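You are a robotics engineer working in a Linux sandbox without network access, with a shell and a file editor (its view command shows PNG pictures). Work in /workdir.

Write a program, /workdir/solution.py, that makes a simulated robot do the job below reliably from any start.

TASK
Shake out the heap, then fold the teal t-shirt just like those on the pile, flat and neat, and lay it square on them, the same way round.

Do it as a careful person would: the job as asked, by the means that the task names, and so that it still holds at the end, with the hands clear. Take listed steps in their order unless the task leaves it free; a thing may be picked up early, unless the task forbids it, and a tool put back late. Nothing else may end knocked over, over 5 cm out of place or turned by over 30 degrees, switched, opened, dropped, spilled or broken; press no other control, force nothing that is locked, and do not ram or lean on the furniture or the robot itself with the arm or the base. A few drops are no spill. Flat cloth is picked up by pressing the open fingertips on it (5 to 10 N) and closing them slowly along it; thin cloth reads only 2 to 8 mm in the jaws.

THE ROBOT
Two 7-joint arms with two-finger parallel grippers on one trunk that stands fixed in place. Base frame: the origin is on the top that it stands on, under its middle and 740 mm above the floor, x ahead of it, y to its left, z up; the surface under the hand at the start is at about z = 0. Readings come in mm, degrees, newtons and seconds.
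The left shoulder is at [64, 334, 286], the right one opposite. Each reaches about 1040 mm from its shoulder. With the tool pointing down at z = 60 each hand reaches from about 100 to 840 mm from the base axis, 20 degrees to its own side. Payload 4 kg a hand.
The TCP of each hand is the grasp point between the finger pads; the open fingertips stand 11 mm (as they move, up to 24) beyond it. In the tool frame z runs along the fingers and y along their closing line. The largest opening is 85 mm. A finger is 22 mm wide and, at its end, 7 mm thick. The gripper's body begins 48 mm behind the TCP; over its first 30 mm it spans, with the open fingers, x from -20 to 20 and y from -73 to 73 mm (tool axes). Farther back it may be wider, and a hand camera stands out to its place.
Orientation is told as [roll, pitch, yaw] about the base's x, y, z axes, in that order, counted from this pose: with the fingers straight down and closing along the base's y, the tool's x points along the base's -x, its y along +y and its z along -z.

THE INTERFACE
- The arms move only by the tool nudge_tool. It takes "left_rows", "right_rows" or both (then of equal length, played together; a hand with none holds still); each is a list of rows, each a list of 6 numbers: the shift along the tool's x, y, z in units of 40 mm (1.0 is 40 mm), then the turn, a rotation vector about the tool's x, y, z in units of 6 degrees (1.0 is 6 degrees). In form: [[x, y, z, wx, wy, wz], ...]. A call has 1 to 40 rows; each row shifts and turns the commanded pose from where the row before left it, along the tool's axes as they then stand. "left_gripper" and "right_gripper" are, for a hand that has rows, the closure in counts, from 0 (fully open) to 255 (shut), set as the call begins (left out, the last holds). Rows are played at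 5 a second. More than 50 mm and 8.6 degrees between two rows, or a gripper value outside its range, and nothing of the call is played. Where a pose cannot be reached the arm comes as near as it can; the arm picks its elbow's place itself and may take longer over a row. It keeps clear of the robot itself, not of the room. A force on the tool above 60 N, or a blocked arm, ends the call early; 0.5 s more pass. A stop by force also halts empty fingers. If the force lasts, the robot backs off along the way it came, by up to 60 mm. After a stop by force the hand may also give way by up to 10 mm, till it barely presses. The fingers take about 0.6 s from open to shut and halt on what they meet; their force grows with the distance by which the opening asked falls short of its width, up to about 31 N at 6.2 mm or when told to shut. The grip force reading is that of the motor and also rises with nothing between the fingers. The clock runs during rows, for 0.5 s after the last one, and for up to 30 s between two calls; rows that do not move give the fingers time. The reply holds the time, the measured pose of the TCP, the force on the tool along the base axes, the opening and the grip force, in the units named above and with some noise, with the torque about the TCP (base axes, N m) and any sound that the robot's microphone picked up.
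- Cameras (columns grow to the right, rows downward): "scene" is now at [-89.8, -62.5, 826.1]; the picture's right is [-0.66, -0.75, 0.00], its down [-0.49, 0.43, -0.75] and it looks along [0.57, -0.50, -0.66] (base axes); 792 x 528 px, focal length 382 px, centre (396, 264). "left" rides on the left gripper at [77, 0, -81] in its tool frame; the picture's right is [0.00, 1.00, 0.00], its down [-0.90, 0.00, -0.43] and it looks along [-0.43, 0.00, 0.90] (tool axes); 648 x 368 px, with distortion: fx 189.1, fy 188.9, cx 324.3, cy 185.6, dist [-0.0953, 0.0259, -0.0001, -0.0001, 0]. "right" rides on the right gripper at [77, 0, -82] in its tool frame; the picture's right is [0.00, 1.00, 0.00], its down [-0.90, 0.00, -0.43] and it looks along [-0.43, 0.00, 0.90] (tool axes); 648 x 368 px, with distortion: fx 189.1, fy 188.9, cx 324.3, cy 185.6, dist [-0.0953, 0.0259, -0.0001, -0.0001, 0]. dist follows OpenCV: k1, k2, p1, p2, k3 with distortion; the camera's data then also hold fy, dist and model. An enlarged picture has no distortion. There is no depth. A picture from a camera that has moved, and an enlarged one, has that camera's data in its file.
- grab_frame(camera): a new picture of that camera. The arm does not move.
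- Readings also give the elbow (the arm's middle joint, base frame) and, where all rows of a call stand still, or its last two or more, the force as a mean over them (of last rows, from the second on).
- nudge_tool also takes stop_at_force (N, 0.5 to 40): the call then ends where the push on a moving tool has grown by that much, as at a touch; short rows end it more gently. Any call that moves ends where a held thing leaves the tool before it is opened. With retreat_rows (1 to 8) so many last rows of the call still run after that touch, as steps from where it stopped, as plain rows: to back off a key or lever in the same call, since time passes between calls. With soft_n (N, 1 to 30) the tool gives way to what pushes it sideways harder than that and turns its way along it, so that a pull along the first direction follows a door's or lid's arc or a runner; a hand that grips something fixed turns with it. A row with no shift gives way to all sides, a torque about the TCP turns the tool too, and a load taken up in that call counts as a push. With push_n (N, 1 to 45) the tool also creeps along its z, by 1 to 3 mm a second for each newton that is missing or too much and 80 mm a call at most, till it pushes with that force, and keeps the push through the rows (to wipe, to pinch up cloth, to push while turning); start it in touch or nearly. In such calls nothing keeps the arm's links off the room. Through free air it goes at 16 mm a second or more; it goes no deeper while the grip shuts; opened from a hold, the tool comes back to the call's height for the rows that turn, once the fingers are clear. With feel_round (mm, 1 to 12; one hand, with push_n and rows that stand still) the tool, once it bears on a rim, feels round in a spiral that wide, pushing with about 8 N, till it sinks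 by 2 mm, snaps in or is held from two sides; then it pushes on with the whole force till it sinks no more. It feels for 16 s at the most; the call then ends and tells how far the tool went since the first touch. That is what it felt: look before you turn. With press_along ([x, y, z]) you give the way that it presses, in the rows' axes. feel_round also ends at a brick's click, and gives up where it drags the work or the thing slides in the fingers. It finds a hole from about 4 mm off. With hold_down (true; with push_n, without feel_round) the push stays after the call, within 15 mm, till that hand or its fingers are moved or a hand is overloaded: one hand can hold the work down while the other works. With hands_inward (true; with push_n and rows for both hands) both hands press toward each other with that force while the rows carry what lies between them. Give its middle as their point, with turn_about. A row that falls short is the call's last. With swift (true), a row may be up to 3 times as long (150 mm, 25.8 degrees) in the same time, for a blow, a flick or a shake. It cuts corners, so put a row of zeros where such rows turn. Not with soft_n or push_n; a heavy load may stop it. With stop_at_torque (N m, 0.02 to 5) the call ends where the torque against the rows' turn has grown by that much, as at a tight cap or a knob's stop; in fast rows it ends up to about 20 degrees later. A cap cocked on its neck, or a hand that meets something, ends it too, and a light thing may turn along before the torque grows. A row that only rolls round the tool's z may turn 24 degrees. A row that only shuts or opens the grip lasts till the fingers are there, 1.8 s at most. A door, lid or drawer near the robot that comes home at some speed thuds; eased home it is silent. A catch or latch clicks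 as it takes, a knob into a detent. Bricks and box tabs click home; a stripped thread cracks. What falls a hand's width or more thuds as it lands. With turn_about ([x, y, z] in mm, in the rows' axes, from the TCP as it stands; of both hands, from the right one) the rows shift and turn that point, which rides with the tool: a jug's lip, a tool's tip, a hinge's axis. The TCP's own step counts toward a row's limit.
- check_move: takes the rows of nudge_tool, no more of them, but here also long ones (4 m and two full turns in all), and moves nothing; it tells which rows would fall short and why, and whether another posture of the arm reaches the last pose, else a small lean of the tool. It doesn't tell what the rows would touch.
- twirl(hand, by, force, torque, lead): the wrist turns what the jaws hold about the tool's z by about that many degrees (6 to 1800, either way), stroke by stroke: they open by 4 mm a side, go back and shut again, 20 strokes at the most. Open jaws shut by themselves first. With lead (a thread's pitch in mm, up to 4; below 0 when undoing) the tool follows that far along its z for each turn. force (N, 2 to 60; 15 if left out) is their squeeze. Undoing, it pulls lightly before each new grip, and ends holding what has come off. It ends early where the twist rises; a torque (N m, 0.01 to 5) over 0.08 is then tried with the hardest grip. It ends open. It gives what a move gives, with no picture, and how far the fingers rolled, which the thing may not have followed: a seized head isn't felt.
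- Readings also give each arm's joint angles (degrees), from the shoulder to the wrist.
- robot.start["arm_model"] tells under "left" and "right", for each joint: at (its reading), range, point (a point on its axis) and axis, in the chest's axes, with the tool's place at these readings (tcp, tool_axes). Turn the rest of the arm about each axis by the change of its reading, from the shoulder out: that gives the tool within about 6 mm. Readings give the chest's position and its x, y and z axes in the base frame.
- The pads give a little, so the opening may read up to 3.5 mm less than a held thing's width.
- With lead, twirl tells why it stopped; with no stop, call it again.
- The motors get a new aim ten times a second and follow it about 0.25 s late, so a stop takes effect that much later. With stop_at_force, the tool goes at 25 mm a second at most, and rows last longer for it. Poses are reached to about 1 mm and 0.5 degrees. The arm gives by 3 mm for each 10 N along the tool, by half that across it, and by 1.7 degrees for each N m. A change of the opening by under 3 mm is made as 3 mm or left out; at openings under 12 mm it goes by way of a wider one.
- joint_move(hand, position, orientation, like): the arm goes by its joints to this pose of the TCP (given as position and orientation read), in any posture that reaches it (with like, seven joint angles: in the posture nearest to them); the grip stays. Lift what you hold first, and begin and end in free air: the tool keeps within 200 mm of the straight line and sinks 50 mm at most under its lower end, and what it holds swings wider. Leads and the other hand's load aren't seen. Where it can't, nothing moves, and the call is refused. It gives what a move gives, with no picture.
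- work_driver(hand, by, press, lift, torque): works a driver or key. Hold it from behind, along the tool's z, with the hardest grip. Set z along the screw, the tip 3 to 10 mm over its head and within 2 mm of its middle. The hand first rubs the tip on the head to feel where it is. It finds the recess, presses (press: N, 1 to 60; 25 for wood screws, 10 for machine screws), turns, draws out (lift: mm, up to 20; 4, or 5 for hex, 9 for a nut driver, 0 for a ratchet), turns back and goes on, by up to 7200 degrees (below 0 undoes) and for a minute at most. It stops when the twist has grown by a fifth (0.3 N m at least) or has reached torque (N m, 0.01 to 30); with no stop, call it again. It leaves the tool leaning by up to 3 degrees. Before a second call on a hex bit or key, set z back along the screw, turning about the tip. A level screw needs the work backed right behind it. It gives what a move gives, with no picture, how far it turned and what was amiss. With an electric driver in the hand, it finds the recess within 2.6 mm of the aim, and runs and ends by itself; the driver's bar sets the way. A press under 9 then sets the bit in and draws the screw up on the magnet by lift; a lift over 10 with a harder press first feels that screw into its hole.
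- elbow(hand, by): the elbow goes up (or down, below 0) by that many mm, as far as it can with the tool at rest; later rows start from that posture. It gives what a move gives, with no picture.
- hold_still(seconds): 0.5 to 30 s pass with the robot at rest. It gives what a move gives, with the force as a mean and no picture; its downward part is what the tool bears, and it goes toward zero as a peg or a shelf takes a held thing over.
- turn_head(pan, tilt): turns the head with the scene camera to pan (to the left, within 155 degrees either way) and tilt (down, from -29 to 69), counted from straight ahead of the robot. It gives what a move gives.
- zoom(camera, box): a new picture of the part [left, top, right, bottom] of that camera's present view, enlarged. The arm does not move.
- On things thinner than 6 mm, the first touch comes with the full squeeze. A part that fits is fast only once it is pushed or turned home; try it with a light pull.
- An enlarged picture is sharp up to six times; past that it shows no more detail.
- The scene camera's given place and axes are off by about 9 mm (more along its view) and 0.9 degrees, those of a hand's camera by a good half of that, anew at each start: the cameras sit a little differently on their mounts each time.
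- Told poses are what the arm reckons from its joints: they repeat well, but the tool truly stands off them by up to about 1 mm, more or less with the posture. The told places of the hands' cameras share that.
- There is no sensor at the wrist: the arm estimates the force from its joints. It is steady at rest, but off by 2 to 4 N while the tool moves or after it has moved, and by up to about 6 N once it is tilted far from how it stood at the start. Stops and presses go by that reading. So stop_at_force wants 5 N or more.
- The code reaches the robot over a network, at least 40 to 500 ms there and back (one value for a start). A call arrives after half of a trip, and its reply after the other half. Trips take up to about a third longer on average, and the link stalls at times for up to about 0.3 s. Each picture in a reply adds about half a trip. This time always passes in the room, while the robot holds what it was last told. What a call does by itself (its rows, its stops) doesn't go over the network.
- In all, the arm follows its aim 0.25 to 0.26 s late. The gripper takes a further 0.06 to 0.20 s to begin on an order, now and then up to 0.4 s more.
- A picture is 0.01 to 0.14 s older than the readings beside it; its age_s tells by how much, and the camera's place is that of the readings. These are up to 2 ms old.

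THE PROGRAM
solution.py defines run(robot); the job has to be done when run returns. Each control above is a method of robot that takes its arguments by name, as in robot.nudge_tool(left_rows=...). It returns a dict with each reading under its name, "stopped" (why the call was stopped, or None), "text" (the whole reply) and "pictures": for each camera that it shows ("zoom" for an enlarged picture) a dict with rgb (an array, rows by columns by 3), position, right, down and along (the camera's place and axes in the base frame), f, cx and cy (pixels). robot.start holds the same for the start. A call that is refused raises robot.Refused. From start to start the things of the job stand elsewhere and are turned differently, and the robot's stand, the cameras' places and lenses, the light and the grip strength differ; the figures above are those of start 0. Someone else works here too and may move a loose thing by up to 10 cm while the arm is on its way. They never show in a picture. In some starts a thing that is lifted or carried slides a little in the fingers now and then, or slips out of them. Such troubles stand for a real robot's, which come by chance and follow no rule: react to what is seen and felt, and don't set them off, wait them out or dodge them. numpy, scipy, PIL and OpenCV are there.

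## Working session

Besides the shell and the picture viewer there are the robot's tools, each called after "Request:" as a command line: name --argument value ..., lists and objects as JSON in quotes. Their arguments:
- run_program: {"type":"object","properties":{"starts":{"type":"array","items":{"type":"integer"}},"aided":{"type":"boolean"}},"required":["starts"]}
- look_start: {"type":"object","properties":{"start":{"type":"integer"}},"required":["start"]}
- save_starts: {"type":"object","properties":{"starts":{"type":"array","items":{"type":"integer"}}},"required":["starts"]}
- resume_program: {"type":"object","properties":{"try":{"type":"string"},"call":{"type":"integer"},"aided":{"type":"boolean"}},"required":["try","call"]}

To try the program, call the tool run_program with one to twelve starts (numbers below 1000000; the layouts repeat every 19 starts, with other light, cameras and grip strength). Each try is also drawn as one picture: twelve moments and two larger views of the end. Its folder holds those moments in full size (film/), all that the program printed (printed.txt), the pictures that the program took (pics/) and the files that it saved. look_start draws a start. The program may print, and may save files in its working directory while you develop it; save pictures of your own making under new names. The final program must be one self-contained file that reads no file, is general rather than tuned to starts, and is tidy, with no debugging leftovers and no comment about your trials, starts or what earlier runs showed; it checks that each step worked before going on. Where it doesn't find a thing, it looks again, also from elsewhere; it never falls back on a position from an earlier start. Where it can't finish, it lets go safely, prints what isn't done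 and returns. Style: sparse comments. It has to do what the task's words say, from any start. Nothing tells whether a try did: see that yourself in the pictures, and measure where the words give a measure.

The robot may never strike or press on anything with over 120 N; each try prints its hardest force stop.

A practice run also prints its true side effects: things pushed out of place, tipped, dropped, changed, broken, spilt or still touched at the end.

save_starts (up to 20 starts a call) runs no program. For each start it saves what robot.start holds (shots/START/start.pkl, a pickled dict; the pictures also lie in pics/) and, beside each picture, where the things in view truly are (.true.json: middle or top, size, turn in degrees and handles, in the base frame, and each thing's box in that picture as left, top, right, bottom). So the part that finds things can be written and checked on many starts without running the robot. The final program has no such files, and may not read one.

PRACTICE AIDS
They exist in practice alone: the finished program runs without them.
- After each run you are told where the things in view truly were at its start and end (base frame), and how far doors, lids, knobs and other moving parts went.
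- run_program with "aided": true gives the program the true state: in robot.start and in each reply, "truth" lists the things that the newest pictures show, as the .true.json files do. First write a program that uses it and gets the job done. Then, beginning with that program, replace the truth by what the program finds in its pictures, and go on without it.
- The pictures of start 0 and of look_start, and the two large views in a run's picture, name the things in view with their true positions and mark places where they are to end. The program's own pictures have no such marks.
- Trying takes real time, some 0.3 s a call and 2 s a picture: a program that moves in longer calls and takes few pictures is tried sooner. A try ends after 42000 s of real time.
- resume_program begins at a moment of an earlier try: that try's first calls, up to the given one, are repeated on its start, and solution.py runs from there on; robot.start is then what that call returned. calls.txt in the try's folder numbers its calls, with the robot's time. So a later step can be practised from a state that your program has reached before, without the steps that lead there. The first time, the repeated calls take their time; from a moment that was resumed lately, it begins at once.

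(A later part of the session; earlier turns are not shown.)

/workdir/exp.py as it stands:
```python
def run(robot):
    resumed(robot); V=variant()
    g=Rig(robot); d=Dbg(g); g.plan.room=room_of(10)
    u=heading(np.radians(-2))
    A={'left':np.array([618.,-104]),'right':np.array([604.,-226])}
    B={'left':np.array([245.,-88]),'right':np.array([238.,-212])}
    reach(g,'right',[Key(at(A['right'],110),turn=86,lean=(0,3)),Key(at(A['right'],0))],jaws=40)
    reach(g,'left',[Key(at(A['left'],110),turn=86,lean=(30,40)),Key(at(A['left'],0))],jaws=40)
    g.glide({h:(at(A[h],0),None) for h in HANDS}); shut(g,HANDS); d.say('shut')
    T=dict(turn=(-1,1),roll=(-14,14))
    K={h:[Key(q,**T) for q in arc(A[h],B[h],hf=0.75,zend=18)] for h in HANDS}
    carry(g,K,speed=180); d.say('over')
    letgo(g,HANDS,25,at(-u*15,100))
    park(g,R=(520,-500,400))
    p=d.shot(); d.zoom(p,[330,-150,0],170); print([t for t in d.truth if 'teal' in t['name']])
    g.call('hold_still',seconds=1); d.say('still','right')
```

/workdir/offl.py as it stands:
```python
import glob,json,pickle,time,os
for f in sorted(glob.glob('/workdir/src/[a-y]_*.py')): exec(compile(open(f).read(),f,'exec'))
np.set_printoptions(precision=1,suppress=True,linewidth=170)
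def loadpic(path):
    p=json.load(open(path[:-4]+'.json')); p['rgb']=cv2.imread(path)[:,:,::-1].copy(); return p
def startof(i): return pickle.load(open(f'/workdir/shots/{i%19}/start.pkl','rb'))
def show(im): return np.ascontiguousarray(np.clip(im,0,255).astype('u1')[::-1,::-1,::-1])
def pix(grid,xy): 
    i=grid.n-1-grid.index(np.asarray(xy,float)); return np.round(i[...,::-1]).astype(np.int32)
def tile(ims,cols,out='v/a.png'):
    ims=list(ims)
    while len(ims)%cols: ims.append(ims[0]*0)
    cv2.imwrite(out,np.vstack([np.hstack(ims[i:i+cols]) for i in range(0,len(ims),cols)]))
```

```bash
cd /workdir && ls && wc -l src/*.py dbg.py exp.py offl.py && cat mk.sh && cat src/a_kin.py
```

```text
__pycache__
dbg.py
exp.py
kin0.py
lib0.py
mk.sh
offl.py
old
pics
rooms.pkl
runs
sheet.py
shots
solution.py
src
start0
t1.py
t2.py
t3.py
t4.py
v
vis.py
  189 src/a_kin.py
  275 src/b_move.py
  210 src/c_see.py
   84 dbg.py
   16 exp.py
   13 offl.py
  787 total
cd /workdir; rm -f /tmp/claim_* v/a.png; cat src/[a-y]_*.py dbg.py exp.py > solution.py; python3 -m py_compile solution.py; date
import math

import cv2
import numpy as np
from scipy import ndimage, optimize
from scipy.spatial.transform import Rotation

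HANDS = ("left", "right")
OTHER = {"left": "right", "right": "left"}
UP = np.array([0.0, 0.0, 1.0])
TOOL_DOWN = np.diag([-1.0, 1.0, -1.0])
POST = np.array([[0.0, 0.0, 0.0], [-160.0, 0.0, 760.0]])
HEAD = np.array([-160.0, 0.0, 830.0])
POST_FOOT = np.array([[-65.0, 0.0], [50.0, 0.0]])


class Failed(Exception):
    pass


def norm(v):
    v = np.asarray(v)
    return np.sqrt(np.einsum("...i,...i->...", v, v))


def cross(a, b):
    return a[..., [1, 2, 0]] * b[..., [2, 0, 1]] - a[..., [2, 0, 1]] * b[..., [1, 2, 0]]


def dot(a, b):
    return (a * b).sum(-1)


def excess(value, scale):
    return (np.maximum(value, 0) / scale) ** 2


def unit(v):
    v = np.asarray(v, float)
    return v / np.maximum(norm(v), 1e-9)[..., None]


def heading(a):
    return np.stack([np.cos(a), np.sin(a)], -1)


def bearing(v):
    return np.arctan2(v[..., 1], v[..., 0])


def left_of(v):
    return np.stack([-v[..., 1], v[..., 0]], -1)


def wrap(a):
    return (a + np.pi) % (2 * np.pi) - np.pi


def at(xy, z):
    xy = np.asarray(xy, float)[..., :2]
    return np.concatenate([xy, np.broadcast_to(z, xy.shape[:-1])[..., None]], -1)


def spin(axis, a):
    a = np.asarray(a, float)
    i, j = (axis + 1) % 3, (axis + 2) % 3
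    R = np.zeros(a.shape + (3, 3))
    R[..., axis, axis] = 1
    R[..., i, i] = R[..., j, j] = np.cos(a)
    R[..., j, i] = np.sin(a)
    R[..., i, j] = -R[..., j, i]
    return R


def attitude(a):
    """Tool axes from (yaw, lean about the closing line, lean across it)."""
    a = np.asarray(a, float)
    return spin(2, a[..., 0]) @ spin(1, a[..., 1]) @ spin(0, a[..., 2]) @ TOOL_DOWN


def attitude_of(R):
    M = R @ TOOL_DOWN
    a = np.array([math.atan2(M[1, 0], M[0, 0]), -math.asin(np.clip(M[2, 0], -1, 1)), math.atan2(M[2, 1], M[2, 2])])
    return a


def rotvec(R):
    return Rotation.from_matrix(R.reshape(-1, 3, 3)).as_rotvec().reshape(R.shape[:-2] + (3,))


def rotmat(w):
    return Rotation.from_rotvec(w.reshape(-1, 3)).as_matrix().reshape(w.shape[:-1] + (3, 3))


def segment_distance(p, a, b):
    p, b = p - a, b - a
    t = np.clip(np.einsum("...i,...i->...", p, b) / np.maximum(dot(b, b), 1e-9), 0, 1)
    return norm(p - t[..., None] * b)


class Arm:
    """Kinematics of one arm; every method takes batches."""

    LINK_BALLS = [(1, 3, 0.3, 55), (1, 3, 0.55, 50), (1, 3, 0.8, 55), (1, 3, 1.0, 72),
                  (3, 5, 0.35, 50), (3, 5, 0.7, 50), (3, 5, 1.0, 66)]
    TOOL_BALLS = [(0, 0, -230, 48), (0, 0, -165, 48), (55, 0, -160, 35), (0, 0, -105, 42), (77, 25, -88, 22),
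                  (77, -25, -88, 22), (0, 42, -62, 24), (0, -42, -62, 24), (0, 0, -25, 20)]
    RADII = np.array([b[3] for b in LINK_BALLS + TOOL_BALLS], np.float32)

    def __init__(self, model, chest):
        R, t, points, axes = np.eye(3), np.zeros(3), [], []
        for p, a, q in zip(np.array(model["point"]) + chest, unit(model["axis"]), np.radians(model["at"])):
            points.append(R @ p + t)
            axes.append(R @ a)
            back = rotmat(-q * a)
            t, R = t + R @ (p - back @ p), R @ back
        self.points = np.array(points)
        self.axis = np.abs(axes).argmax(1)
        self.sign = np.sign(np.array(axes)[range(7), self.axis])
        self.tcp = R @ (np.array(model["tcp"]) + chest) + t
        self.axes = np.round(R @ np.array(model["tool_axes"]).T)
        self.low, self.high = np.radians(model["range"]).T
        self.shoulder = np.r_[self.points[0, :2], self.points[1, 2]]
        self.upper, self.fore = np.diff(self.points[[1, 3, 5], 2])
        self.hand = self.tcp[2] - self.points[5, 2]

    def forward(self, q):
        """TCP, tool axes, and the joints' places and axes."""
        steps = np.diff(np.vstack([self.points, self.tcp]), axis=0)
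        cos, sin = np.cos(q)[..., None], np.sin(self.sign * q)[..., None]
        frame = [np.broadcast_to(e, q.shape[:-1] + (3,)) for e in np.eye(3)]
        p = np.broadcast_to(self.points[0], q.shape[:-1] + (3,))
        joints, axes = [], []
        for k, axis in enumerate(self.axis):
            joints.append(p)
            axes.append(frame[axis] * self.sign[k])
            i, j, c, s = (axis + 1) % 3, (axis + 2) % 3, cos[..., k, :], sin[..., k, :]
            frame[i], frame[j] = c * frame[i] + s * frame[j], c * frame[j] - s * frame[i]
            p = p + sum(e * step for e, step in zip(frame, steps[k]) if abs(step) > 0.3)
        return p, np.stack(frame, -1) @ self.axes, np.stack(joints, -2), np.stack(axes, -2)

    def inverse(self, p, R, twist, flip=False, rounds=3):
        """Joint angles for a pose, with the third joint at twist, and by how much they miss it."""
        goal = p - self.hand * R[..., 2] - self.shoulder
        twist = np.broadcast_to(twist, goal.shape[:-1])
        aim = goal
        for _ in range(rounds):
            bend = np.arccos(np.clip((norm(aim) ** 2 - self.upper ** 2 - self.fore ** 2) / (2 * self.upper * self.fore), -1, 1))
            a, b = self.fore * np.sin(bend) * np.cos(twist), self.fore * np.sin(bend) * np.sin(twist)
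            r = np.sqrt(np.maximum(aim[..., 0] ** 2 + aim[..., 1] ** 2 - b * b, 0))
            lift = np.arctan2(r, aim[..., 2]) - np.arctan2(a, self.upper + self.fore * np.cos(bend))
            turn = wrap(bearing(aim) - np.arctan2(b, r))
            fore = spin(2, turn) @ spin(1, lift) @ spin(2, twist) @ spin(1, bend)
            M = np.swapaxes(fore, -1, -2) @ R @ self.axes.T
            side = np.where((M[..., 0, 2] < 0) != flip, -1.0, 1.0)
            q = np.stack([turn, lift, twist, bend, np.arctan2(side * M[..., 1, 2], side * M[..., 0, 2]),
                          side * np.arccos(np.clip(M[..., 2, 2], -1, 1)),
                          np.arctan2(side * M[..., 2, 1], -side * M[..., 2, 0])], -1) * self.sign
            miss = p - self.forward(q)[0]
            aim = aim + miss
        return q, norm(miss)

    def follow(self, q, p, R):
        """The joints' way along poses (..., n, 3): the robot takes the least joint motion."""
        way = []
        for k in range(p.shape[-2]):
            here, frame, joints, axes = self.forward(q)
            turn = 0.5 * cross(np.swapaxes(frame, -1, -2), np.swapaxes(R[..., k, :, :], -1, -2)).sum(-2)
            e = np.concatenate([(p[..., k, :] - here) / 400, turn], -1)
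            J = np.concatenate([cross(axes, here[..., None, :] - joints) / 400, axes], -1)
            step = J @ np.linalg.solve(np.swapaxes(J, -1, -2) @ J + 5e-4 * np.eye(6), e[..., None])
            q = q + np.clip(step[..., 0], -0.5, 0.5)
            way.append(q)
        way = np.stack(way, -2)
        return way, norm(self.forward(way)[0] - p)

    def balls(self, q):
        p, R, joints, _ = self.forward(q)
        links = [joints[..., a, :] * (1 - t) + joints[..., b, :] * t for a, b, t, _ in self.LINK_BALLS]
        tool = p[..., None, :] + np.array(self.TOOL_BALLS, float)[:, :3] @ np.swapaxes(R, -1, -2)
        return np.concatenate([np.stack(links, -2), tool], -2).astype(np.float32)

    def slack(self, q):
        return np.degrees(np.minimum(q - self.low, self.high - q).min(-1))


def gap_between(a, b):
    square = dot(a, a)[..., :, None] + dot(b, b)[..., None, :] - 2 * a @ np.swapaxes(b, -1, -2)
    return (np.sqrt(np.abs(square)) - Arm.RADII[:, None] - Arm.RADII).min((-1, -2))
```

```bash
cd /workdir && cat src/b_move.py && cat src/c_see.py
```

```text
class Room:
    """The table top, the walls along it and the pile on it."""

    def __init__(self, middle, axes, half, walls):
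        self.middle, self.axes, self.half, self.walls = middle, axes, half, walls
        self.pile = None

    def inside(self, xy):
        return (self.half - np.abs((xy[..., :2] - self.middle) @ self.axes.T)).min(-1)

    def from_wall(self, xy):
        d = np.full(xy.shape[:-1], 1e3)
        for normal, offset in self.walls:
            d = np.minimum(d, offset - xy[..., :2] @ normal)
        return d

    def from_pile(self, xy):
        if self.pile is None:
            return np.full(xy.shape[:-1], 1e3)
        d = np.abs(self.pile.local(xy[..., :2])) - self.pile.size / 2
        return norm(np.maximum(d, 0)) + np.minimum(d.max(-1), 0)


FINGER_TIP = 24.0
FINGER_HALF = 11.0


def tcp_for(tip, R):
    """TCP that puts the shut fingertips at tip, whose z is that of their lowest corner."""
    return tip - FINGER_TIP * R[..., 2] + FINGER_HALF * np.abs(R[..., 2, 0])[..., None] * UP


def tip_of(p, R):
    return p + FINGER_TIP * R[..., 2] - FINGER_HALF * np.abs(R[..., 2, 0])[..., None] * UP


class Key:
    """A point of a stroke. Ranges are in degrees; turn counts from the key before, None keeps the lean."""

    def __init__(self, tip, turn=0, lean=None, roll=None):
        self.tip = np.asarray(tip, float)
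        self.ranges = [None if r is None else np.radians(r if isinstance(r, tuple) else (r, r)) for r in (turn, lean, roll)]


class Stroke:
    """Fingertip points with their attitudes, and the joints' way through them."""

    def __init__(self, tips, angles, way, cost, fault):
        self.tips, self.angles, self.way, self.cost, self.fault = tips, angles, way, cost, fault


def spread_out(values, counts):
    """Values (..., k, d) at the keys, in counts[i] even steps from key i to key i + 1."""
    s = np.concatenate([[0.0]] + [i + np.arange(1, n + 1) / n for i, n in enumerate(counts)])
    i = np.minimum(s.astype(int), max(len(counts) - 1, 0))
    f = (s - i)[:, None]
    return values[..., i, :] * (1 - f) + values[..., np.minimum(i + 1, len(counts)), :] * f


class Planner:
    def __init__(self, start):
        chest = np.array(start["chest position"], float)
        self.arms = {h: Arm(start["arm_model"][h], chest) for h in HANDS}
        self.room = None
        self.rng = np.random.default_rng(0)

    def clearance(self, hand, balls):
        r = Arm.RADII
        free = [(segment_distance(balls, *POST) - r - 45).min(-1), (norm(balls - HEAD) - r - 130).min(-1)]
        for h, arm in self.arms.items():
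            first = 4 if h == hand else 0
            free.append((segment_distance(balls, at(arm.shoulder, 0), arm.shoulder) - r - 62)[..., first:].min(-1))
        own = norm(balls[..., 7:, None, :] - balls[..., None, :3, :]) - r[7:, None] - r[:3]
        free.append(own.min((-1, -2)))
        if self.room:
            floor = np.where(self.room.from_pile(balls) < r, 45.0, 0.0)
            above = np.maximum(balls[..., 2] - floor, -self.room.inside(balls)) - r
            free += [above[..., :-1].min(-1), (self.room.from_wall(balls) - r - 12).min(-1)]
        return np.min(free, 0)

    def judge(self, hand, way, miss, others=None):
        """Fault (0 if the way can be gone) and discomfort of joint ways (..., n, 7)."""
        arm = self.arms[hand]
        balls = arm.balls(way)
        slack, free = arm.slack(way), self.clearance(hand, balls)
        if others is not None:
            free = np.minimum(free, gap_between(balls, others) - 10)
        straight = np.degrees(np.abs(way[..., 3]))
        jump = np.degrees(np.abs(np.diff(way, axis=-2, prepend=way[..., :1, :])).max(-1))
        fault = (np.maximum(1.5 - slack, 0) + np.maximum(-free, 0) / 4 + np.maximum(miss - 12, 0) / 4
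                 + np.maximum(14 - straight, 0) / 2 + np.maximum(jump - 40, 0) / 4).max(-1)
        tight = ((np.maximum(10 - slack, 0) / 10) ** 2 + (np.maximum(30 - free, 0) / 30) ** 2
                 + (np.maximum(32 - straight, 0) / 20) ** 2).max(-1)
        return fault, tight

    def stroke(self, hand, keys, begin=None, counts=None, others=None, rounds=4, size=160):
        """Best attitudes for the keys. With begin (joints, attitude) the first key is where the hand is."""
        arm = self.arms[hand]
        tips = np.array([k.tip for k in keys])
        if counts is None:
            counts = step_counts(tips)
        free = [(i, j) for i, k in enumerate(keys) for j, r in enumerate(k.ranges) if r is not None and not (begin and i == 0)]
        best, x, flips = None, self.rng.uniform(0, 1, (size, len(free) + 1)), self.rng.random((size, 2)) < (0.5, 0.15)
        x[: size // 3] = 0.5 + (x[: size // 3] - 0.5) * 0.3
        for turn in range(rounds):
            angles = np.zeros((size, len(keys), 3))
            sign = np.where(flips[:, 0] & (begin is None), -1.0, 1.0)
            for i, k in enumerate(keys):
                angles[:, i] = angles[:, i - 1] if i else (begin[1] if begin else 0.0)
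                for j, r in enumerate(k.ranges):
                    if (i, j) in free:
                        value = r[0] + (r[1] - r[0]) * x[:, free.index((i, j))]
                        angles[:, i, j] = sign * value if j else angles[:, i, 0] + value + (np.pi * (sign < 0) if i == 0 else 0)
            R = attitude(spread_out(angles, counts))
            p = tcp_for(spread_out(tips, counts), R)
            twist = (x[:, -1] - 0.5) * np.radians(140)
            if begin:
                q, short = np.tile(begin[0], (size, 1)), 0.0
            else:
                q, short = arm.inverse(p[:, 0], R[:, 0], twist, flips[:, 1])
            way, miss = arm.follow(q, p, R)
            skip = 1 if begin and way.shape[1] > 1 else 0
            fault, tight = self.judge(hand, way[:, skip:], miss[:, skip:], others if others is None or others.ndim < 3 else others[skip:])
            fault = fault + np.maximum(short - 2, 0) / 4
            cost = (10 * fault + 3 * (fault > 0) + tight + (angles[..., 1:] ** 2).sum(-1).mean(-1)
                    + 0.15 * np.abs(np.diff(angles, axis=1)).sum((-1, -2)) + 0.3 * (way[..., 2] ** 2).max(-1) + 0.1 * (way[..., 4] ** 2).max(-1))
            order = np.argsort(cost)[: size // 10]
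            i = order[0]
            if best is None or cost[i] < best.cost:
                best = Stroke(tips, angles[i], way[i], cost[i], fault[i])
            pick = self.rng.choice(order, size)
            x, flips = np.clip(x[pick] + self.rng.normal(0, 0.16 * 0.6 ** turn, x.shape), 0, 1), flips[pick]
        return best

    def route(self, hand, q, goal, others, floor):
        """Tool poses that lead from joints q to those of goal through free air, and the joints' way."""
        arm, best = self.arms[hand], None
        ends = arm.forward(np.stack([q, goal]))[0]
        for size, spread in ((1, 0.0), (60, 0.35), (150, 0.8)):
            via = (q + goal) / 2 + self.rng.normal(0, spread, (size, 7)) * (1, 0.7, 0.6, 0.8, 0.6, 0.8, 0.5)
            via = np.clip(via, arm.low + 0.1, arm.high - 0.1)
            s = np.linspace(0, 1, 41)[:, None]
            joints = q + s * (goal - q) + np.sin(np.pi * s) * (via - (q + goal) / 2)[:, None]
            p, R = arm.forward(joints)[:2]
            way, miss = arm.follow(joints[:, 0], p, R)
            fault, tight = self.judge(hand, way[:, 3:], miss[:, 3:], others)
            lowest = np.minimum(floor, np.min([e[2] + 0.7 * norm(p - e) for e in ends], 0) - 3)
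            fault = fault + np.maximum(lowest - p[..., 2], 0).max(-1) / 4
            cost = 10 * fault + 3 * (fault > 0) + tight + 0.3 * norm(np.diff(way, axis=1)).sum(-1) + 0.5 * norm(way[:, -1] - goal)
            i = cost.argmin()
            if best is None or cost[i] < best[0]:
                best = cost[i], fault[i], p[i], R[i], way[i]
            if best[1] == 0 and tight[i] < 1:
                break
        return best[1:]


def step_counts(*tip_lists):
    return np.max([np.ceil(norm(np.diff(t, axis=0)) / 45).astype(int).clip(3) for t in tip_lists], 0)


class Rig:
    """The robot, with the poses that its hands were last told."""

    def __init__(self, robot):
        self.robot = robot
        self.plan = Planner(robot.start)
        self.now = robot.start
        self.told = {h: self.pose(h) for h in HANDS}

    def pose(self, hand):
        return np.array(self.now[hand + "_position"], float), attitude(np.radians(self.now[hand + "_orientation"])[::-1])

    def joints(self, hand):
        return np.radians(self.now[hand + "_joint angles"])

    def tip(self, hand):
        return tip_of(*self.told[hand])

    def opening(self, hand):
        return self.now[hand + "_opening"]

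    def force(self, hand):
        return np.array(self.now[hand + "_contact_force"], float)

    def balls(self, hand):
        return self.plan.arms[hand].balls(self.joints(hand))

    def begin(self, hand):
        return self.joints(hand), attitude_of(self.told[hand][1])

    def call(self, name, **arguments):
        reply = getattr(self.robot, name)(**arguments)
        if "left_position" in reply:
            self.now = reply
        return reply

    def rows(self, hand, p, R):
        p, R = np.vstack([self.told[hand][0], p]), np.concatenate([self.told[hand][1][None], R])
        back = np.swapaxes(R[:-1], -1, -2)
        return np.hstack([(back @ np.diff(p, axis=0)[..., None])[..., 0] / 40, np.degrees(rotvec(back @ R[1:])) / 6])

    def play(self, poses, jaws=None, **options):
        """Plays poses (per hand, one a row). True if all were reached."""
        total = len(next(iter(poses.values()))[0])
        for i in range(0, total, 40):
            part = {h: (p[i:i + 40], R[i:i + 40]) for h, (p, R) in poses.items()}
            arguments = {h + "_rows": self.rows(h, *part[h]).round(5).tolist() for h in part}
            if jaws is not None:
                arguments.update({h + "_gripper": int(np.clip(round(255 - jaws * 3), 0, 255)) for h in part})
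            reached = not self.call("nudge_tool", **arguments, **options)["stopped"]
            for h, (p, R) in part.items():
                here, axes = self.pose(h)
                off = norm(here - p[-1]) > 8 or norm(rotvec(axes.T @ R[-1])) > 0.07
                reached = reached and not off
                self.told[h] = (p[-1], R[-1])
            if not reached:
                self.told.update({h: self.pose(h) for h in part})
                return False
        return True

    def sweep(self, ways, speed=230.0, swift=False, **options):
        """Goes through finely spaced poses, with the hands in step."""
        limit = 3 if swift else 1
        times = np.max([np.maximum(norm(np.diff(p, axis=0)) / min(speed / 5, 47 * limit),
                                   np.degrees(norm(rotvec(np.swapaxes(R[:-1], -1, -2) @ R[1:]))) / (8 * limit))
                        for p, R in ways.values()], 0)
        times = np.r_[0, np.cumsum(times + 1e-6)]
        n = int(np.ceil(times[-1]))
        s = np.interp(np.arange(1, n + 1) / n * times[-1], times, np.arange(len(times)))
        i = np.minimum(s.astype(int), len(times) - 2)
        f = (s - i)[:, None]
        poses = {h: (p[i] * (1 - f) + p[i + 1] * f, R[i] @ rotmat(f * rotvec(np.swapaxes(R[i], -1, -2) @ R[i + 1])))
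                 for h, (p, R) in ways.items()}
        return self.play(poses, **({"swift": True} if swift else {}), **options)

    def glide(self, goals, **options):
        """Leads the fingertips through points; goals holds per hand the points and their attitudes (or None)."""
        ways = {}
        for h, (tips, angles) in goals.items():
            tips, first = np.atleast_2d(tips), attitude_of(self.told[h][1])
            angles = np.tile(first, (len(tips), 1)) if angles is None else np.atleast_2d(angles)
            first[0] = angles[0, 0] + wrap(first[0] - angles[0, 0])
            counts = [10] * len(tips)
            R = attitude(spread_out(np.vstack([first, angles]), counts))
            ways[h] = tcp_for(spread_out(np.vstack([self.tip(h), tips]), counts), R), R
        return self.sweep(ways, **options)

    def rest(self, hands, rows=1, **options):
        return self.play({h: (np.tile(self.told[h][0], (rows, 1)), np.tile(self.told[h][1], (rows, 1, 1))) for h in hands}, **options)

    def travel(self, hand, goal, floor=130.0, jaws=None):
        """Takes a hand through free air to the posture goal."""
        arm = self.plan.arms[hand]
        target, axes = arm.forward(goal)[:2]
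        for _ in range(3):
            fault, p, R, _ = self.plan.route(hand, self.joints(hand), goal, self.balls(OTHER[hand]), floor)
            if fault > 0.5:
                return False
            fade = np.linspace(1, 0, len(p))[:, None]
            p = p + fade * (self.told[hand][0] - p[0])
            if self.sweep({hand: (p, R)}, jaws=jaws):
                break
        else:
            return False
        if np.degrees(np.abs(self.joints(hand) - goal).max()) > 12:
            try:
                self.call("joint_move", hand=hand, position=target.tolist(), like=np.degrees(goal).tolist(),
                          orientation=np.degrees(attitude_of(axes))[::-1].tolist())
                self.told[hand] = self.pose(hand)
            except self.robot.Refused:
                pass
        return True


class Grid:
    """A square of the table seen from above; rows run along x, columns along y."""

    def __init__(self, middle, reach, cell):
        self.cell, self.origin = cell, np.asarray(middle, float)[:2] - reach
        self.n = int(2 * reach / cell)
        self.xy = self.origin + cell * np.moveaxis(np.indices((self.n, self.n)), 0, -1)

    def index(self, xy):
        return (xy[..., :2] - self.origin) / self.cell

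    def read(self, image, xy, outside=None):
        mode = {"mode": "nearest"} if outside is None else {"cval": outside}
        return ndimage.map_coordinates(image, np.moveaxis(self.index(xy), -1, 0).reshape(2, -1), order=1, **mode).reshape(xy.shape[:-1])

    def outline(self, mask):
        curves = cv2.findContours(mask.astype(np.uint8), cv2.RETR_EXTERNAL, cv2.CHAIN_APPROX_NONE)[0]
        return self.origin + self.cell * max(curves, key=len)[:, 0, ::-1]

    def depth(self, mask):
        """Distance from the mask's edge, negative outside."""
        inside, outside = ndimage.distance_transform_edt(mask), ndimage.distance_transform_edt(~mask)
        return self.cell * np.where(mask, inside - 0.5, 0.5 - outside)


class View:
    """A picture with its camera's place, corrected by the error of that camera's mount."""

    def __init__(self, picture, camera, mounts, balls):
        self.picture, self.camera, self.mounts, self.balls = picture, camera, mounts, balls
        self.rgb = np.ascontiguousarray(picture["rgb"]).astype(np.float32)
        self.lens = np.array([picture["f"], picture.get("fy", picture["f"])]), np.array([picture["cx"], picture["cy"]]) - 0.5

    def frame(self, error=None):
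        error = self.mounts[self.camera] if error is None else error
        axes = unit([self.picture[k] for k in ("right", "down", "along")]).T
        return np.array(self.picture["position"], float) + axes @ error[:3], axes @ rotmat(error[3:])

    def project(self, points):
        eye, axes = self.frame()
        d = (points - eye) @ axes
        uv = d[..., :2] / np.maximum(d[..., 2:], 1e-3)
        if self.picture.get("dist") is not None:
            r2 = np.minimum((uv ** 2).sum(-1, keepdims=True), 9)
            uv = uv * (1 + self.picture["dist"][0] * r2 + self.picture["dist"][1] * r2 ** 2)
        return uv * self.lens[0] + self.lens[1]

    def seen(self, points):
        """Which of the points are in the picture and not behind the robot."""
        uv, eye = self.project(points), self.frame()[0]
        shown = ((uv > 2) & (uv < np.array(self.rgb.shape[1::-1]) - 3)).all(-1)
        far = norm(points - eye)
        rays = (points - eye) / far[..., None]
        for ball in self.balls:
            d = norm(ball[:3] - eye)
            if d > ball[3]:
                along = rays @ (ball[:3] - eye)
                shown &= (along < math.sqrt(d * d - ball[3] ** 2)) | (along > far + ball[3])
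        return shown

    def top(self, grid, z=0.0):
        """The picture as it would look on a plane at height z, and where that is seen."""
        points = at(grid.xy, z)
        uv = self.project(points).astype(np.float32)
        coarse = self.seen(points[::2, ::2]).astype(np.uint8)
        seen = cv2.erode(coarse.repeat(2, 0).repeat(2, 1)[:grid.n, :grid.n], np.ones((3, 3))) > 0
        return cv2.remap(self.rgb, uv[..., 0], uv[..., 1], cv2.INTER_LINEAR), seen


def tints(rgb):
    """Log ratios of green and of blue to red."""
    v = np.log(cv2.GaussianBlur(rgb, (0, 0), 0.7) + 4)
    return v[..., 1:] - v[..., :1]


def wood_tint(tint, where):
    sample = tint[where]
    warm = sample[sample[:, 1] <= np.percentile(sample[:, 1], 50)]
    return np.median(warm, 0)


def is_wood(tint, wood):
    return (np.abs(tint - wood) < (0.15, 0.22)).all(-1)


def is_teal(tint, wood):
    t = tint - wood
    return (t[..., 0] > 0.6) & (t[..., 1] > 0.9) & (t[..., 1] > t[..., 0] + 0.08)


def find_table(views):
    """The table under the robot as a Room; a side beyond which no floor boards show is a wall."""
    grid = Grid((0, 0), 1250, 6.0)
    tops = [v.top(grid) for v in views]
    near = norm(grid.xy) < 330
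    shades = [tints(rgb) for rgb, _ in tops]
    wood = wood_tint(np.array(shades), np.array([seen & near for _, seen in tops]))
    votes = sum(seen * np.where(is_wood(t, wood), 1.0, np.where(is_teal(t, wood), 0.0, -1.0)) for t, (_, seen) in zip(shades, tops))
    known = votes != 0
    points, votes = grid.xy[known], np.sign(votes[known])

    def fit(angle):
        axes = np.array([heading(angle), left_of(heading(angle))])
        local, ends = points @ axes.T, np.array([[-200.0, 200.0]] * 2)
        bins = np.arange(-1800, 1801, 3)
        for k in (0, 1, 0, 1):
            band = (local[:, 1 - k] > ends[1 - k, 0]) & (local[:, 1 - k] < ends[1 - k, 1])
            total = np.r_[0, np.cumsum(np.histogram(local[band, k], bins, weights=votes[band])[0])]
            low, high = np.where(bins < 0, total, np.inf).argmin(), np.where(bins > 0, total, -np.inf).argmax()
            ends[k] = bins[low], bins[high]
        return total[high] - total[low], angle, axes, ends

    best = max((fit(a) for a in np.radians(np.arange(0, 90, 3))), key=lambda f: f[0])
    _, _, axes, ends = max((fit(best[1] + a) for a in np.radians(np.arange(-2.5, 2.6, 0.25))), key=lambda f: f[0])
    if np.diff(ends).min() < 450:
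        raise Failed("the table top was not found")
    local, sides = grid.xy @ axes.T, []
    for k, end in np.ndindex(2, 2):
        beyond = (local[..., k] - ends[k, end]) * (2 * end - 1)
        strip = (beyond > 50) & (beyond < 250) & (local[..., 1 - k] > ends[1 - k, 0]) & (local[..., 1 - k] < ends[1 - k, 1])
        grain = []
        for rgb, seen in tops:
            grey = np.log(rgb.mean(-1) + 4)
            grain.append(np.abs(cv2.GaussianBlur(grey, (0, 0), 0.7) - cv2.GaussianBlur(grey, (0, 0), 2.5))[strip & seen])
        grain = np.concatenate(grain)
        sides.append((np.median(grain) if len(grain) > 200 else 0.0, axes[k] * (2 * end - 1), abs(ends[k, end])))
    boards = max(s[0] for s in sides)
    return Room(ends.mean(1) @ axes, axes, np.diff(ends)[:, 0] / 2, [s[1:] for s in sides if s[0] < 0.35 * boards])


def grain_matches(a, b, grid):
    """Places where the grain of two top views agrees: point in a, point in b, weight matrix."""
    found, half, reach = [], 24, 20
    for i in range(half + reach, grid.n - half - reach, 30):
        for j in range(half + reach, grid.n - half - reach, 30):
            patch = np.s_[i - half:i + half + 1, j - half:j + half + 1]
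            if a[1][patch].mean() < 0.9 or b[1][patch].mean() < 0.9:
                continue
            window = b[0][i - half - reach:i + half + reach + 1, j - half - reach:j + half + reach + 1]
            fit = cv2.matchTemplate(window, a[0][patch], cv2.TM_CCOEFF_NORMED)
            u, v = np.unravel_index(fit.argmax(), fit.shape)
            if fit[u, v] < 0.55 or min(u, v) < 2 or max(u, v) > 2 * reach - 2:
                continue
            du, dv = np.mgrid[-2:3, -2:3].reshape(2, -1)
            c = np.linalg.lstsq(np.stack([du * du / 2, du * dv, dv * dv / 2, du, dv, 1 + 0 * du], 1), fit[u + du, v + dv], rcond=None)[0]
            bend, ways = np.linalg.eigh(-np.array([[c[0], c[1]], [c[1], c[2]]]))
            bend = np.maximum(bend - 0.004, 1e-5)
            shift = np.array([u, v]) - reach + np.clip(ways @ (ways.T @ c[3:5] / (bend + 0.004)), -1, 1)
            found.append((grid.xy[i, j], grid.xy[i, j] + grid.cell * shift, np.sqrt(bend / 0.1)[:, None] * ways.T))
    return found


def calibrate(views, room, mounts):
    """Finds the cameras' mount errors by making the table's grain agree between the views."""
    grid, names = Grid((200, 0), 750, 2.0), sorted(mounts)
    inside = room.inside(grid.xy) > 20
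    spread = np.array([np.r_[[6.0] * 3, [0.011] * 3] * (1 if n == "scene" else 0.6) for n in names])
    for _ in range(2):
        tops = []
        for v in views:
            rgb, seen = v.top(grid)
            tint, good = tints(rgb), seen & inside
            if good.any():
                good &= cv2.erode(cv2.medianBlur(is_wood(tint, wood_tint(tint, good)).astype(np.uint8), 5), np.ones((9, 9))) > 0
            grey = np.log(rgb.mean(-1) + 4)
            tops.append(((cv2.GaussianBlur(grey, (0, 0), 1.0) - cv2.GaussianBlur(grey, (0, 0), 5.0)) * good, good))
        pairs = []
        for a, b in zip(*np.triu_indices(len(views), 1)):
            found = grain_matches(tops[a], tops[b], grid)
            if len(found) >= 4:
                ends = [(views[k], (at([f[side] for f in found], 0) - views[k].frame()[0]) @ views[k].frame()[1]) for side, k in enumerate((a, b))]
                pairs.append((ends, np.array([f[2] for f in found])))
        if not pairs:
            return

        def misfit(x):
            errors, out = dict(zip(names, x.reshape(-1, 6) * spread)), [x]
            for ends, weight in pairs:
                hits = []
                for view, rays in ends:
                    eye, axes = view.frame(errors[view.camera])
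                    rays = rays @ axes.T
                    hits.append(eye[:2] - eye[2] * rays[:, :2] / rays[:, 2:])
                out.append((weight @ (hits[0] - hits[1])[..., None]).ravel())
            return np.concatenate(out)

        x = (np.array([mounts[n] for n in names]) / spread).ravel()
        for loss in ("soft_l1", "cauchy"):
            x = optimize.least_squares(misfit, x, loss=loss, f_scale=1.0, max_nfev=25).x
        mounts.update(zip(names, x.reshape(-1, 6) * spread))


FINGER_BALLS = np.array([(0, s * y, z, r) for s in (-1, 1) for y, z, r in ((45, 0, 19), (50, -25, 24), (55, -50, 27), (20, 8, 19), (22, -20, 24), (15, -55, 36))], float)


def robot_balls(arms, joints, camera):
    """Balls (x, y, z, radius) that cover the robot, as it may hide the table from a camera."""
    balls = [np.r_[POST[0] + t * (POST[1] - POST[0]), 32] for t in np.linspace(0, 0.8, 18)]
    balls += [np.r_[x, 0, 10, 42] for x in (-55, -15, 25, 50)]
    for h, arm in arms.items():
        p, R, points, _ = arm.forward(joints[h])
        balls += [np.r_[arm.shoulder[:2], z, 58] for z in np.linspace(0, 230, 7)]
        for a, b, r0, r1 in ((1, 3, 76, 76), (3, 5, 70, 66)):
            balls += [np.r_[points[a] * (1 - t) + points[b] * t, r0 * (1 - t) + r1 * t] for t in np.linspace(0, 1, 9)]
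        if camera != h:
            balls += [np.r_[p + R @ b[:3], b[3] + 14] for b in np.array(Arm.TOOL_BALLS, float)]
        balls += [np.r_[p + R @ b[:3], b[3]] for b in FINGER_BALLS]
    return np.array(balls)
```

```bash
cd /workdir && cat dbg.py exp.py offl.py t2.py t3.py
```

```text
import pickle, time, sys
np.set_printoptions(precision=1,suppress=True,linewidth=170)
T0=time.time()
def project0(p,P):
    d=np.asarray(P,float)-p['position']; z=d@p['along']
    zz=np.maximum(z,1e-3)
    x=(d@p['right'])/zz; y=(d@p['down'])/zz
    return np.stack([p['cx']+p['f']*x, p['cy']+p.get('fy',p['f'])*y],-1), z
class Dbg:
    def __init__(s,rig): s.g=rig; s.truth=rig.robot.start.get('truth'); s.n=0
    def shot(s,c='scene'):
        r=s.g.robot.grab_frame(camera=c); s.truth=r.get('truth',s.truth); return r['pictures'][c]
    def aim(s,P):
        d=np.array(P,float)-[-160,0,830]
        s.g.call('turn_head',pan=float(np.degrees(np.arctan2(d[1],d[0]))),tilt=float(np.clip(np.degrees(np.arctan2(-d[2],np.hypot(d[0],d[1])-80)),-29,69)))
    def zoom(s,p,P,rad,c='scene'):
        uv,z=project0(p,P); k=p['f']*rad/z; h,w=p['rgb'].shape[:2]
        r=s.g.robot.zoom(camera=c,box=[int(max(0,uv[0]-k*1.5)),int(max(0,uv[1]-k)),int(min(w,uv[0]+k*1.5)),int(min(h,uv[1]+k))]); s.truth=r.get('truth',s.truth)
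        return r['pictures']['zoom']
    def say(s,t,*hs):
        g=s.g
        for h in hs or HANDS: print(t,h[0],'t',g.now['time_s'],'real %.0f'%(time.time()-T0),tip_of(*g.pose(h)),'F',g.force(h),'open',g.opening(h),'q',np.degrees(g.joints(h)).round(),flush=True)
    def shirt(s):
        t=[t for t in s.truth if t['name']=='teal t-shirt'][0]
        return np.array(t['own_corners']+[t['neck']]),np.array(t['centre']),t['lies_open']
def reach(g,h,keys,jaws=45,others=True):
    st=g.plan.stroke(h,keys,others=g.balls(OTHER[h]) if others else None)
    print('plan',h,'cost %.2f fault %.2f'%(st.cost,st.fault),np.degrees(st.angles).round().tolist())
    if st.fault>1.5: raise Failed('fault')
    ok=g.travel(h,st.way[0],jaws=jaws)
    if not ok: raise Failed('travel')
    return st
def carry(g,goals,**kw):
    sts={}
    ks={h:[Key(g.tip(h))]+k for h,k in goals.items()}
    counts=step_counts(*[np.array([k.tip for k in K]) for K in ks.values()])
    for h,K in ks.items():
        o=OTHER[h]
        oth=g.plan.arms[o].balls(sts[o].way) if o in sts else (None if o in ks else g.balls(o))
        st=sts[h]=g.plan.stroke(h,K,begin=g.begin(h),counts=counts,others=oth)
        if st.fault>0: print('carry',h,'cost %.2f fault %.2f'%(st.cost,st.fault),np.degrees(st.angles).round().tolist())
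    if max(st.fault for st in sts.values())>2: raise Failed('carry fault')
    ok=g.glide({h:(st.tips[1:],st.angles[1:]) for h,st in sts.items()},**kw)
    if not ok: print('carry short',g.now['stopped'])
    return sts
def room16(): return Room(np.array([-235.,-30]),np.eye(2),np.array([725.,405]),[(np.array([0,-1.]),440)])
_LOG=open('log.txt','w')
_print=print
def print(*a,**k):
    k.pop('flush',None); _print(*a,file=_LOG,flush=True,**k)
def room10():
    ax=np.array([[.707,-.707],[.707,.707]]); return Room(np.array([-45.,65])@ax,ax,np.array([725.,405]),[(-ax[1],345)])
def shut(g,hands,jaws=0,n=3):
    P={}
    for h in hands:
        p,R=g.told[h]; P[h]=(p+np.outer(np.arange(1,n+1)*0.5,UP),np.tile(R,(n,1,1)))
    g.play(P,jaws=jaws)
ANY=dict(turn=(-150,150),lean=(-85,85),roll=(-60,60))
_model=None
def resumed(robot):
    if 'arm_model' not in robot.start:
        print('start keys',list(robot.start))
        r=robot.hold_still(seconds=0.5)
        s=pickle.load(open('/workdir/shots/0/start.pkl','rb'))
        robot.start=dict(r,arm_model=s['arm_model'])
def park(g,L=(420,400,400),R=(420,-560,400)):
    for h,p in (('right',R),('left',L)):
        reach(g,h,[Key(p,turn=(-180,180),lean=(-30,30)),Key(np.array(p)-[0,0,20])])
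F=dict(turn=(-30,30),lean=(-85,85),roll=(-60,60))
def room_of(i): return Room(*pickle.load(open('/workdir/rooms.pkl','rb'))[i%19])
def variant():
    import os
    for i in range(100):
        try: os.close(os.open('/tmp/claim_%d'%i,os.O_CREAT|os.O_EXCL)); print('variant',i); return i
        except FileExistsError: pass
def pinch(g,pts,yaws,jaws=40,z=0,above=110):
    for h in pts: reach(g,h,[Key(at(pts[h],above),turn=yaws[h],lean=(-40,40)),Key(at(pts[h],z))],jaws=jaws)
    g.glide({h:(at(pts[h],z),None) for h in pts}); shut(g,list(pts))
def letgo(g,hands,jaws=40,d=(0,0,110)):
    shut(g,hands,jaws); g.glide({h:(g.tip(h)+d,None) for h in hands})
def arc(a,b,hf=0.85,n=6,zend=10):
    a,b=np.array(a,float),np.array(b,float); r=norm(b-a)/2
    return [at(a+(b-a)*(1-np.cos(t))/2,hf*r*np.sin(t)+zend*t/np.pi) for t in np.linspace(0,np.pi,n+1)[1:]]
def run(robot):
    resumed(robot); V=variant()
    g=Rig(robot); d=Dbg(g); g.plan.room=room_of(10)
    u=heading(np.radians(-2))
    A={'left':np.array([618.,-104]),'right':np.array([604.,-226])}
    B={'left':np.array([245.,-88]),'right':np.array([238.,-212])}
    reach(g,'right',[Key(at(A['right'],110),turn=86,lean=(0,3)),Key(at(A['right'],0))],jaws=40)
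    reach(g,'left',[Key(at(A['left'],110),turn=86,lean=(30,40)),Key(at(A['left'],0))],jaws=40)
    g.glide({h:(at(A[h],0),None) for h in HANDS}); shut(g,HANDS); d.say('shut')
    T=dict(turn=(-1,1),roll=(-14,14))
    K={h:[Key(q,**T) for q in arc(A[h],B[h],hf=0.75,zend=18)] for h in HANDS}
    carry(g,K,speed=180); d.say('over')
    letgo(g,HANDS,25,at(-u*15,100))
    park(g,R=(520,-500,400))
    p=d.shot(); d.zoom(p,[330,-150,0],170); print([t for t in d.truth if 'teal' in t['name']])
    g.call('hold_still',seconds=1); d.say('still','right')
import glob,json,pickle,time,os
for f in sorted(glob.glob('/workdir/src/[a-y]_*.py')): exec(compile(open(f).read(),f,'exec'))
np.set_printoptions(precision=1,suppress=True,linewidth=170)
def loadpic(path):
    p=json.load(open(path[:-4]+'.json')); p['rgb']=cv2.imread(path)[:,:,::-1].copy(); return p
def startof(i): return pickle.load(open(f'/workdir/shots/{i%19}/start.pkl','rb'))
def show(im): return np.ascontiguousarray(np.clip(im,0,255).astype('u1')[::-1,::-1,::-1])
def pix(grid,xy): 
    i=grid.n-1-grid.index(np.asarray(xy,float)); return np.round(i[...,::-1]).astype(np.int32)
def tile(ims,cols,out='v/a.png'):
    ims=list(ims)
    while len(ims)%cols: ims.append(ims[0]*0)
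    cv2.imwrite(out,np.vstack([np.hstack(ims[i:i+cols]) for i in range(0,len(ims),cols)]))
from offl import *
rooms=pickle.load(open('rooms.pkl','rb'))
ims=[]
for i in range(19):
    g=Grid((100,0),1000,5.0)
    r=Room(*rooms[i])
    im=np.zeros((g.n,g.n,3))+40
    im[r.inside(g.xy)>0]=(170,130,90)
    im[r.from_wall(g.xy)<0]=(120,120,120)
    for s in (1,-1):
        d=norm(g.xy-(60,330*s))
        im[(abs(d-245)<3)|(abs(d-734)<3)]=(255,255,255) if s>0 else (255,255,0)
        im[d<55]=(230,230,230)
    im[segment_distance(g.xy,*POST_FOOT)<40]=(0,0,0)
    im=show(im)
    T=json.load(open(glob.glob(f'runs/00[45]_start{i}/pics/*true.json')[0])) if glob.glob(f'runs/00[45]_start{i}/pics/*true.json') else None
    seen={}
    for f in glob.glob(f'shots/{i}/pics/*true.json')+glob.glob(f'runs/00[45]_start{i}/pics/*true.json'):
        for t in json.load(open(f))['things']:
            seen[(t['name'],t.get('centre',[0,0,0])[2])]=t
    for t in seen.values():
        if 'folded' in t['name']:
            c=np.array(t['centre'][:2]); a=heading(np.radians(t['yaw'])); b=left_of(a)
            P=np.array([c+a*114*s+b*95*u for s,u in((1,1),(1,-1),(-1,-1),(-1,1))])
            cv2.polylines(im,[pix(g,P)],True,(200,200,0),1); cv2.circle(im,tuple(pix(g,c-a*100).tolist()),4,(0,0,255),-1)
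        elif 't-shirt' in t['name']:
            cv2.circle(im,tuple(pix(g,t['centre'][:2]).tolist()),22,(160,160,0),-1)
    cv2.putText(im,str(i),(5,25),0,0.9,(0,255,255),2)
    ims.append(cv2.resize(im,(320,320),interpolation=cv2.INTER_AREA))
tile(ims,5)
from offl import *
import sys
def ortho(path,mid,reach=280,cell=0.7,z=3,mount=np.zeros(6),lines=True):
    p=loadpic(path); v=View(p,'scene',{'scene':mount},np.zeros((0,4)))
    g=Grid(mid,reach,cell); rgb,seen=v.top(g,z); im=show(rgb*1.3)
    if lines:
        for x in range(-1000,1000,50):
            a=pix(g,[x,x]); 
            cv2.line(im,(0,int(a[1])),(12,int(a[1])),(0,255,255),1); cv2.putText(im,str(x),(14,int(a[1])+4),0,0.4,(0,255,255))
            cv2.line(im,(int(a[0]),0),(int(a[0]),12),(0,255,255),1); cv2.putText(im,str(x),(int(a[0])-14,24),0,0.4,(0,255,255))
            for y in range(-1000,1000,50): cv2.circle(im,tuple(pix(g,[x,y]).tolist()),1,(0,255,255),-1)
    return im
if __name__=='__main__':
    tile([ortho('runs/012_start48/pics/063_zoom.png',(450,-140)),ortho('runs/010_start86/pics/040_zoom.png',(450,-140))],2)
```

```bash
cd /workdir && python3 t2.py && ls runs | tr '\n' ' '
```

```text
002_start0 003_start0 004_start0 004_start1 004_start2 004_start3 004_start4 004_start5 004_start6 004_start7 004_start8 004_start9 005_start10 005_start11 005_start12 005_start13 005_start14 005_start15 005_start16 005_start17 005_start18 006_start18 007_start10 008_start12 008_start4 008_start9 009_start111 009_start16 009_start35 009_start54 009_start73 009_start92 010_start10 010_start105 010_start124 010_start143 010_start29 010_start48 010_start67 010_start86 011_start48 012_start48 013_start48 014_start48 015_start48 016_start48 017_start48 018_start48 019_start48 020_start48 021_start48 022_start48 023_start48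 024_start48 025_start48 
```

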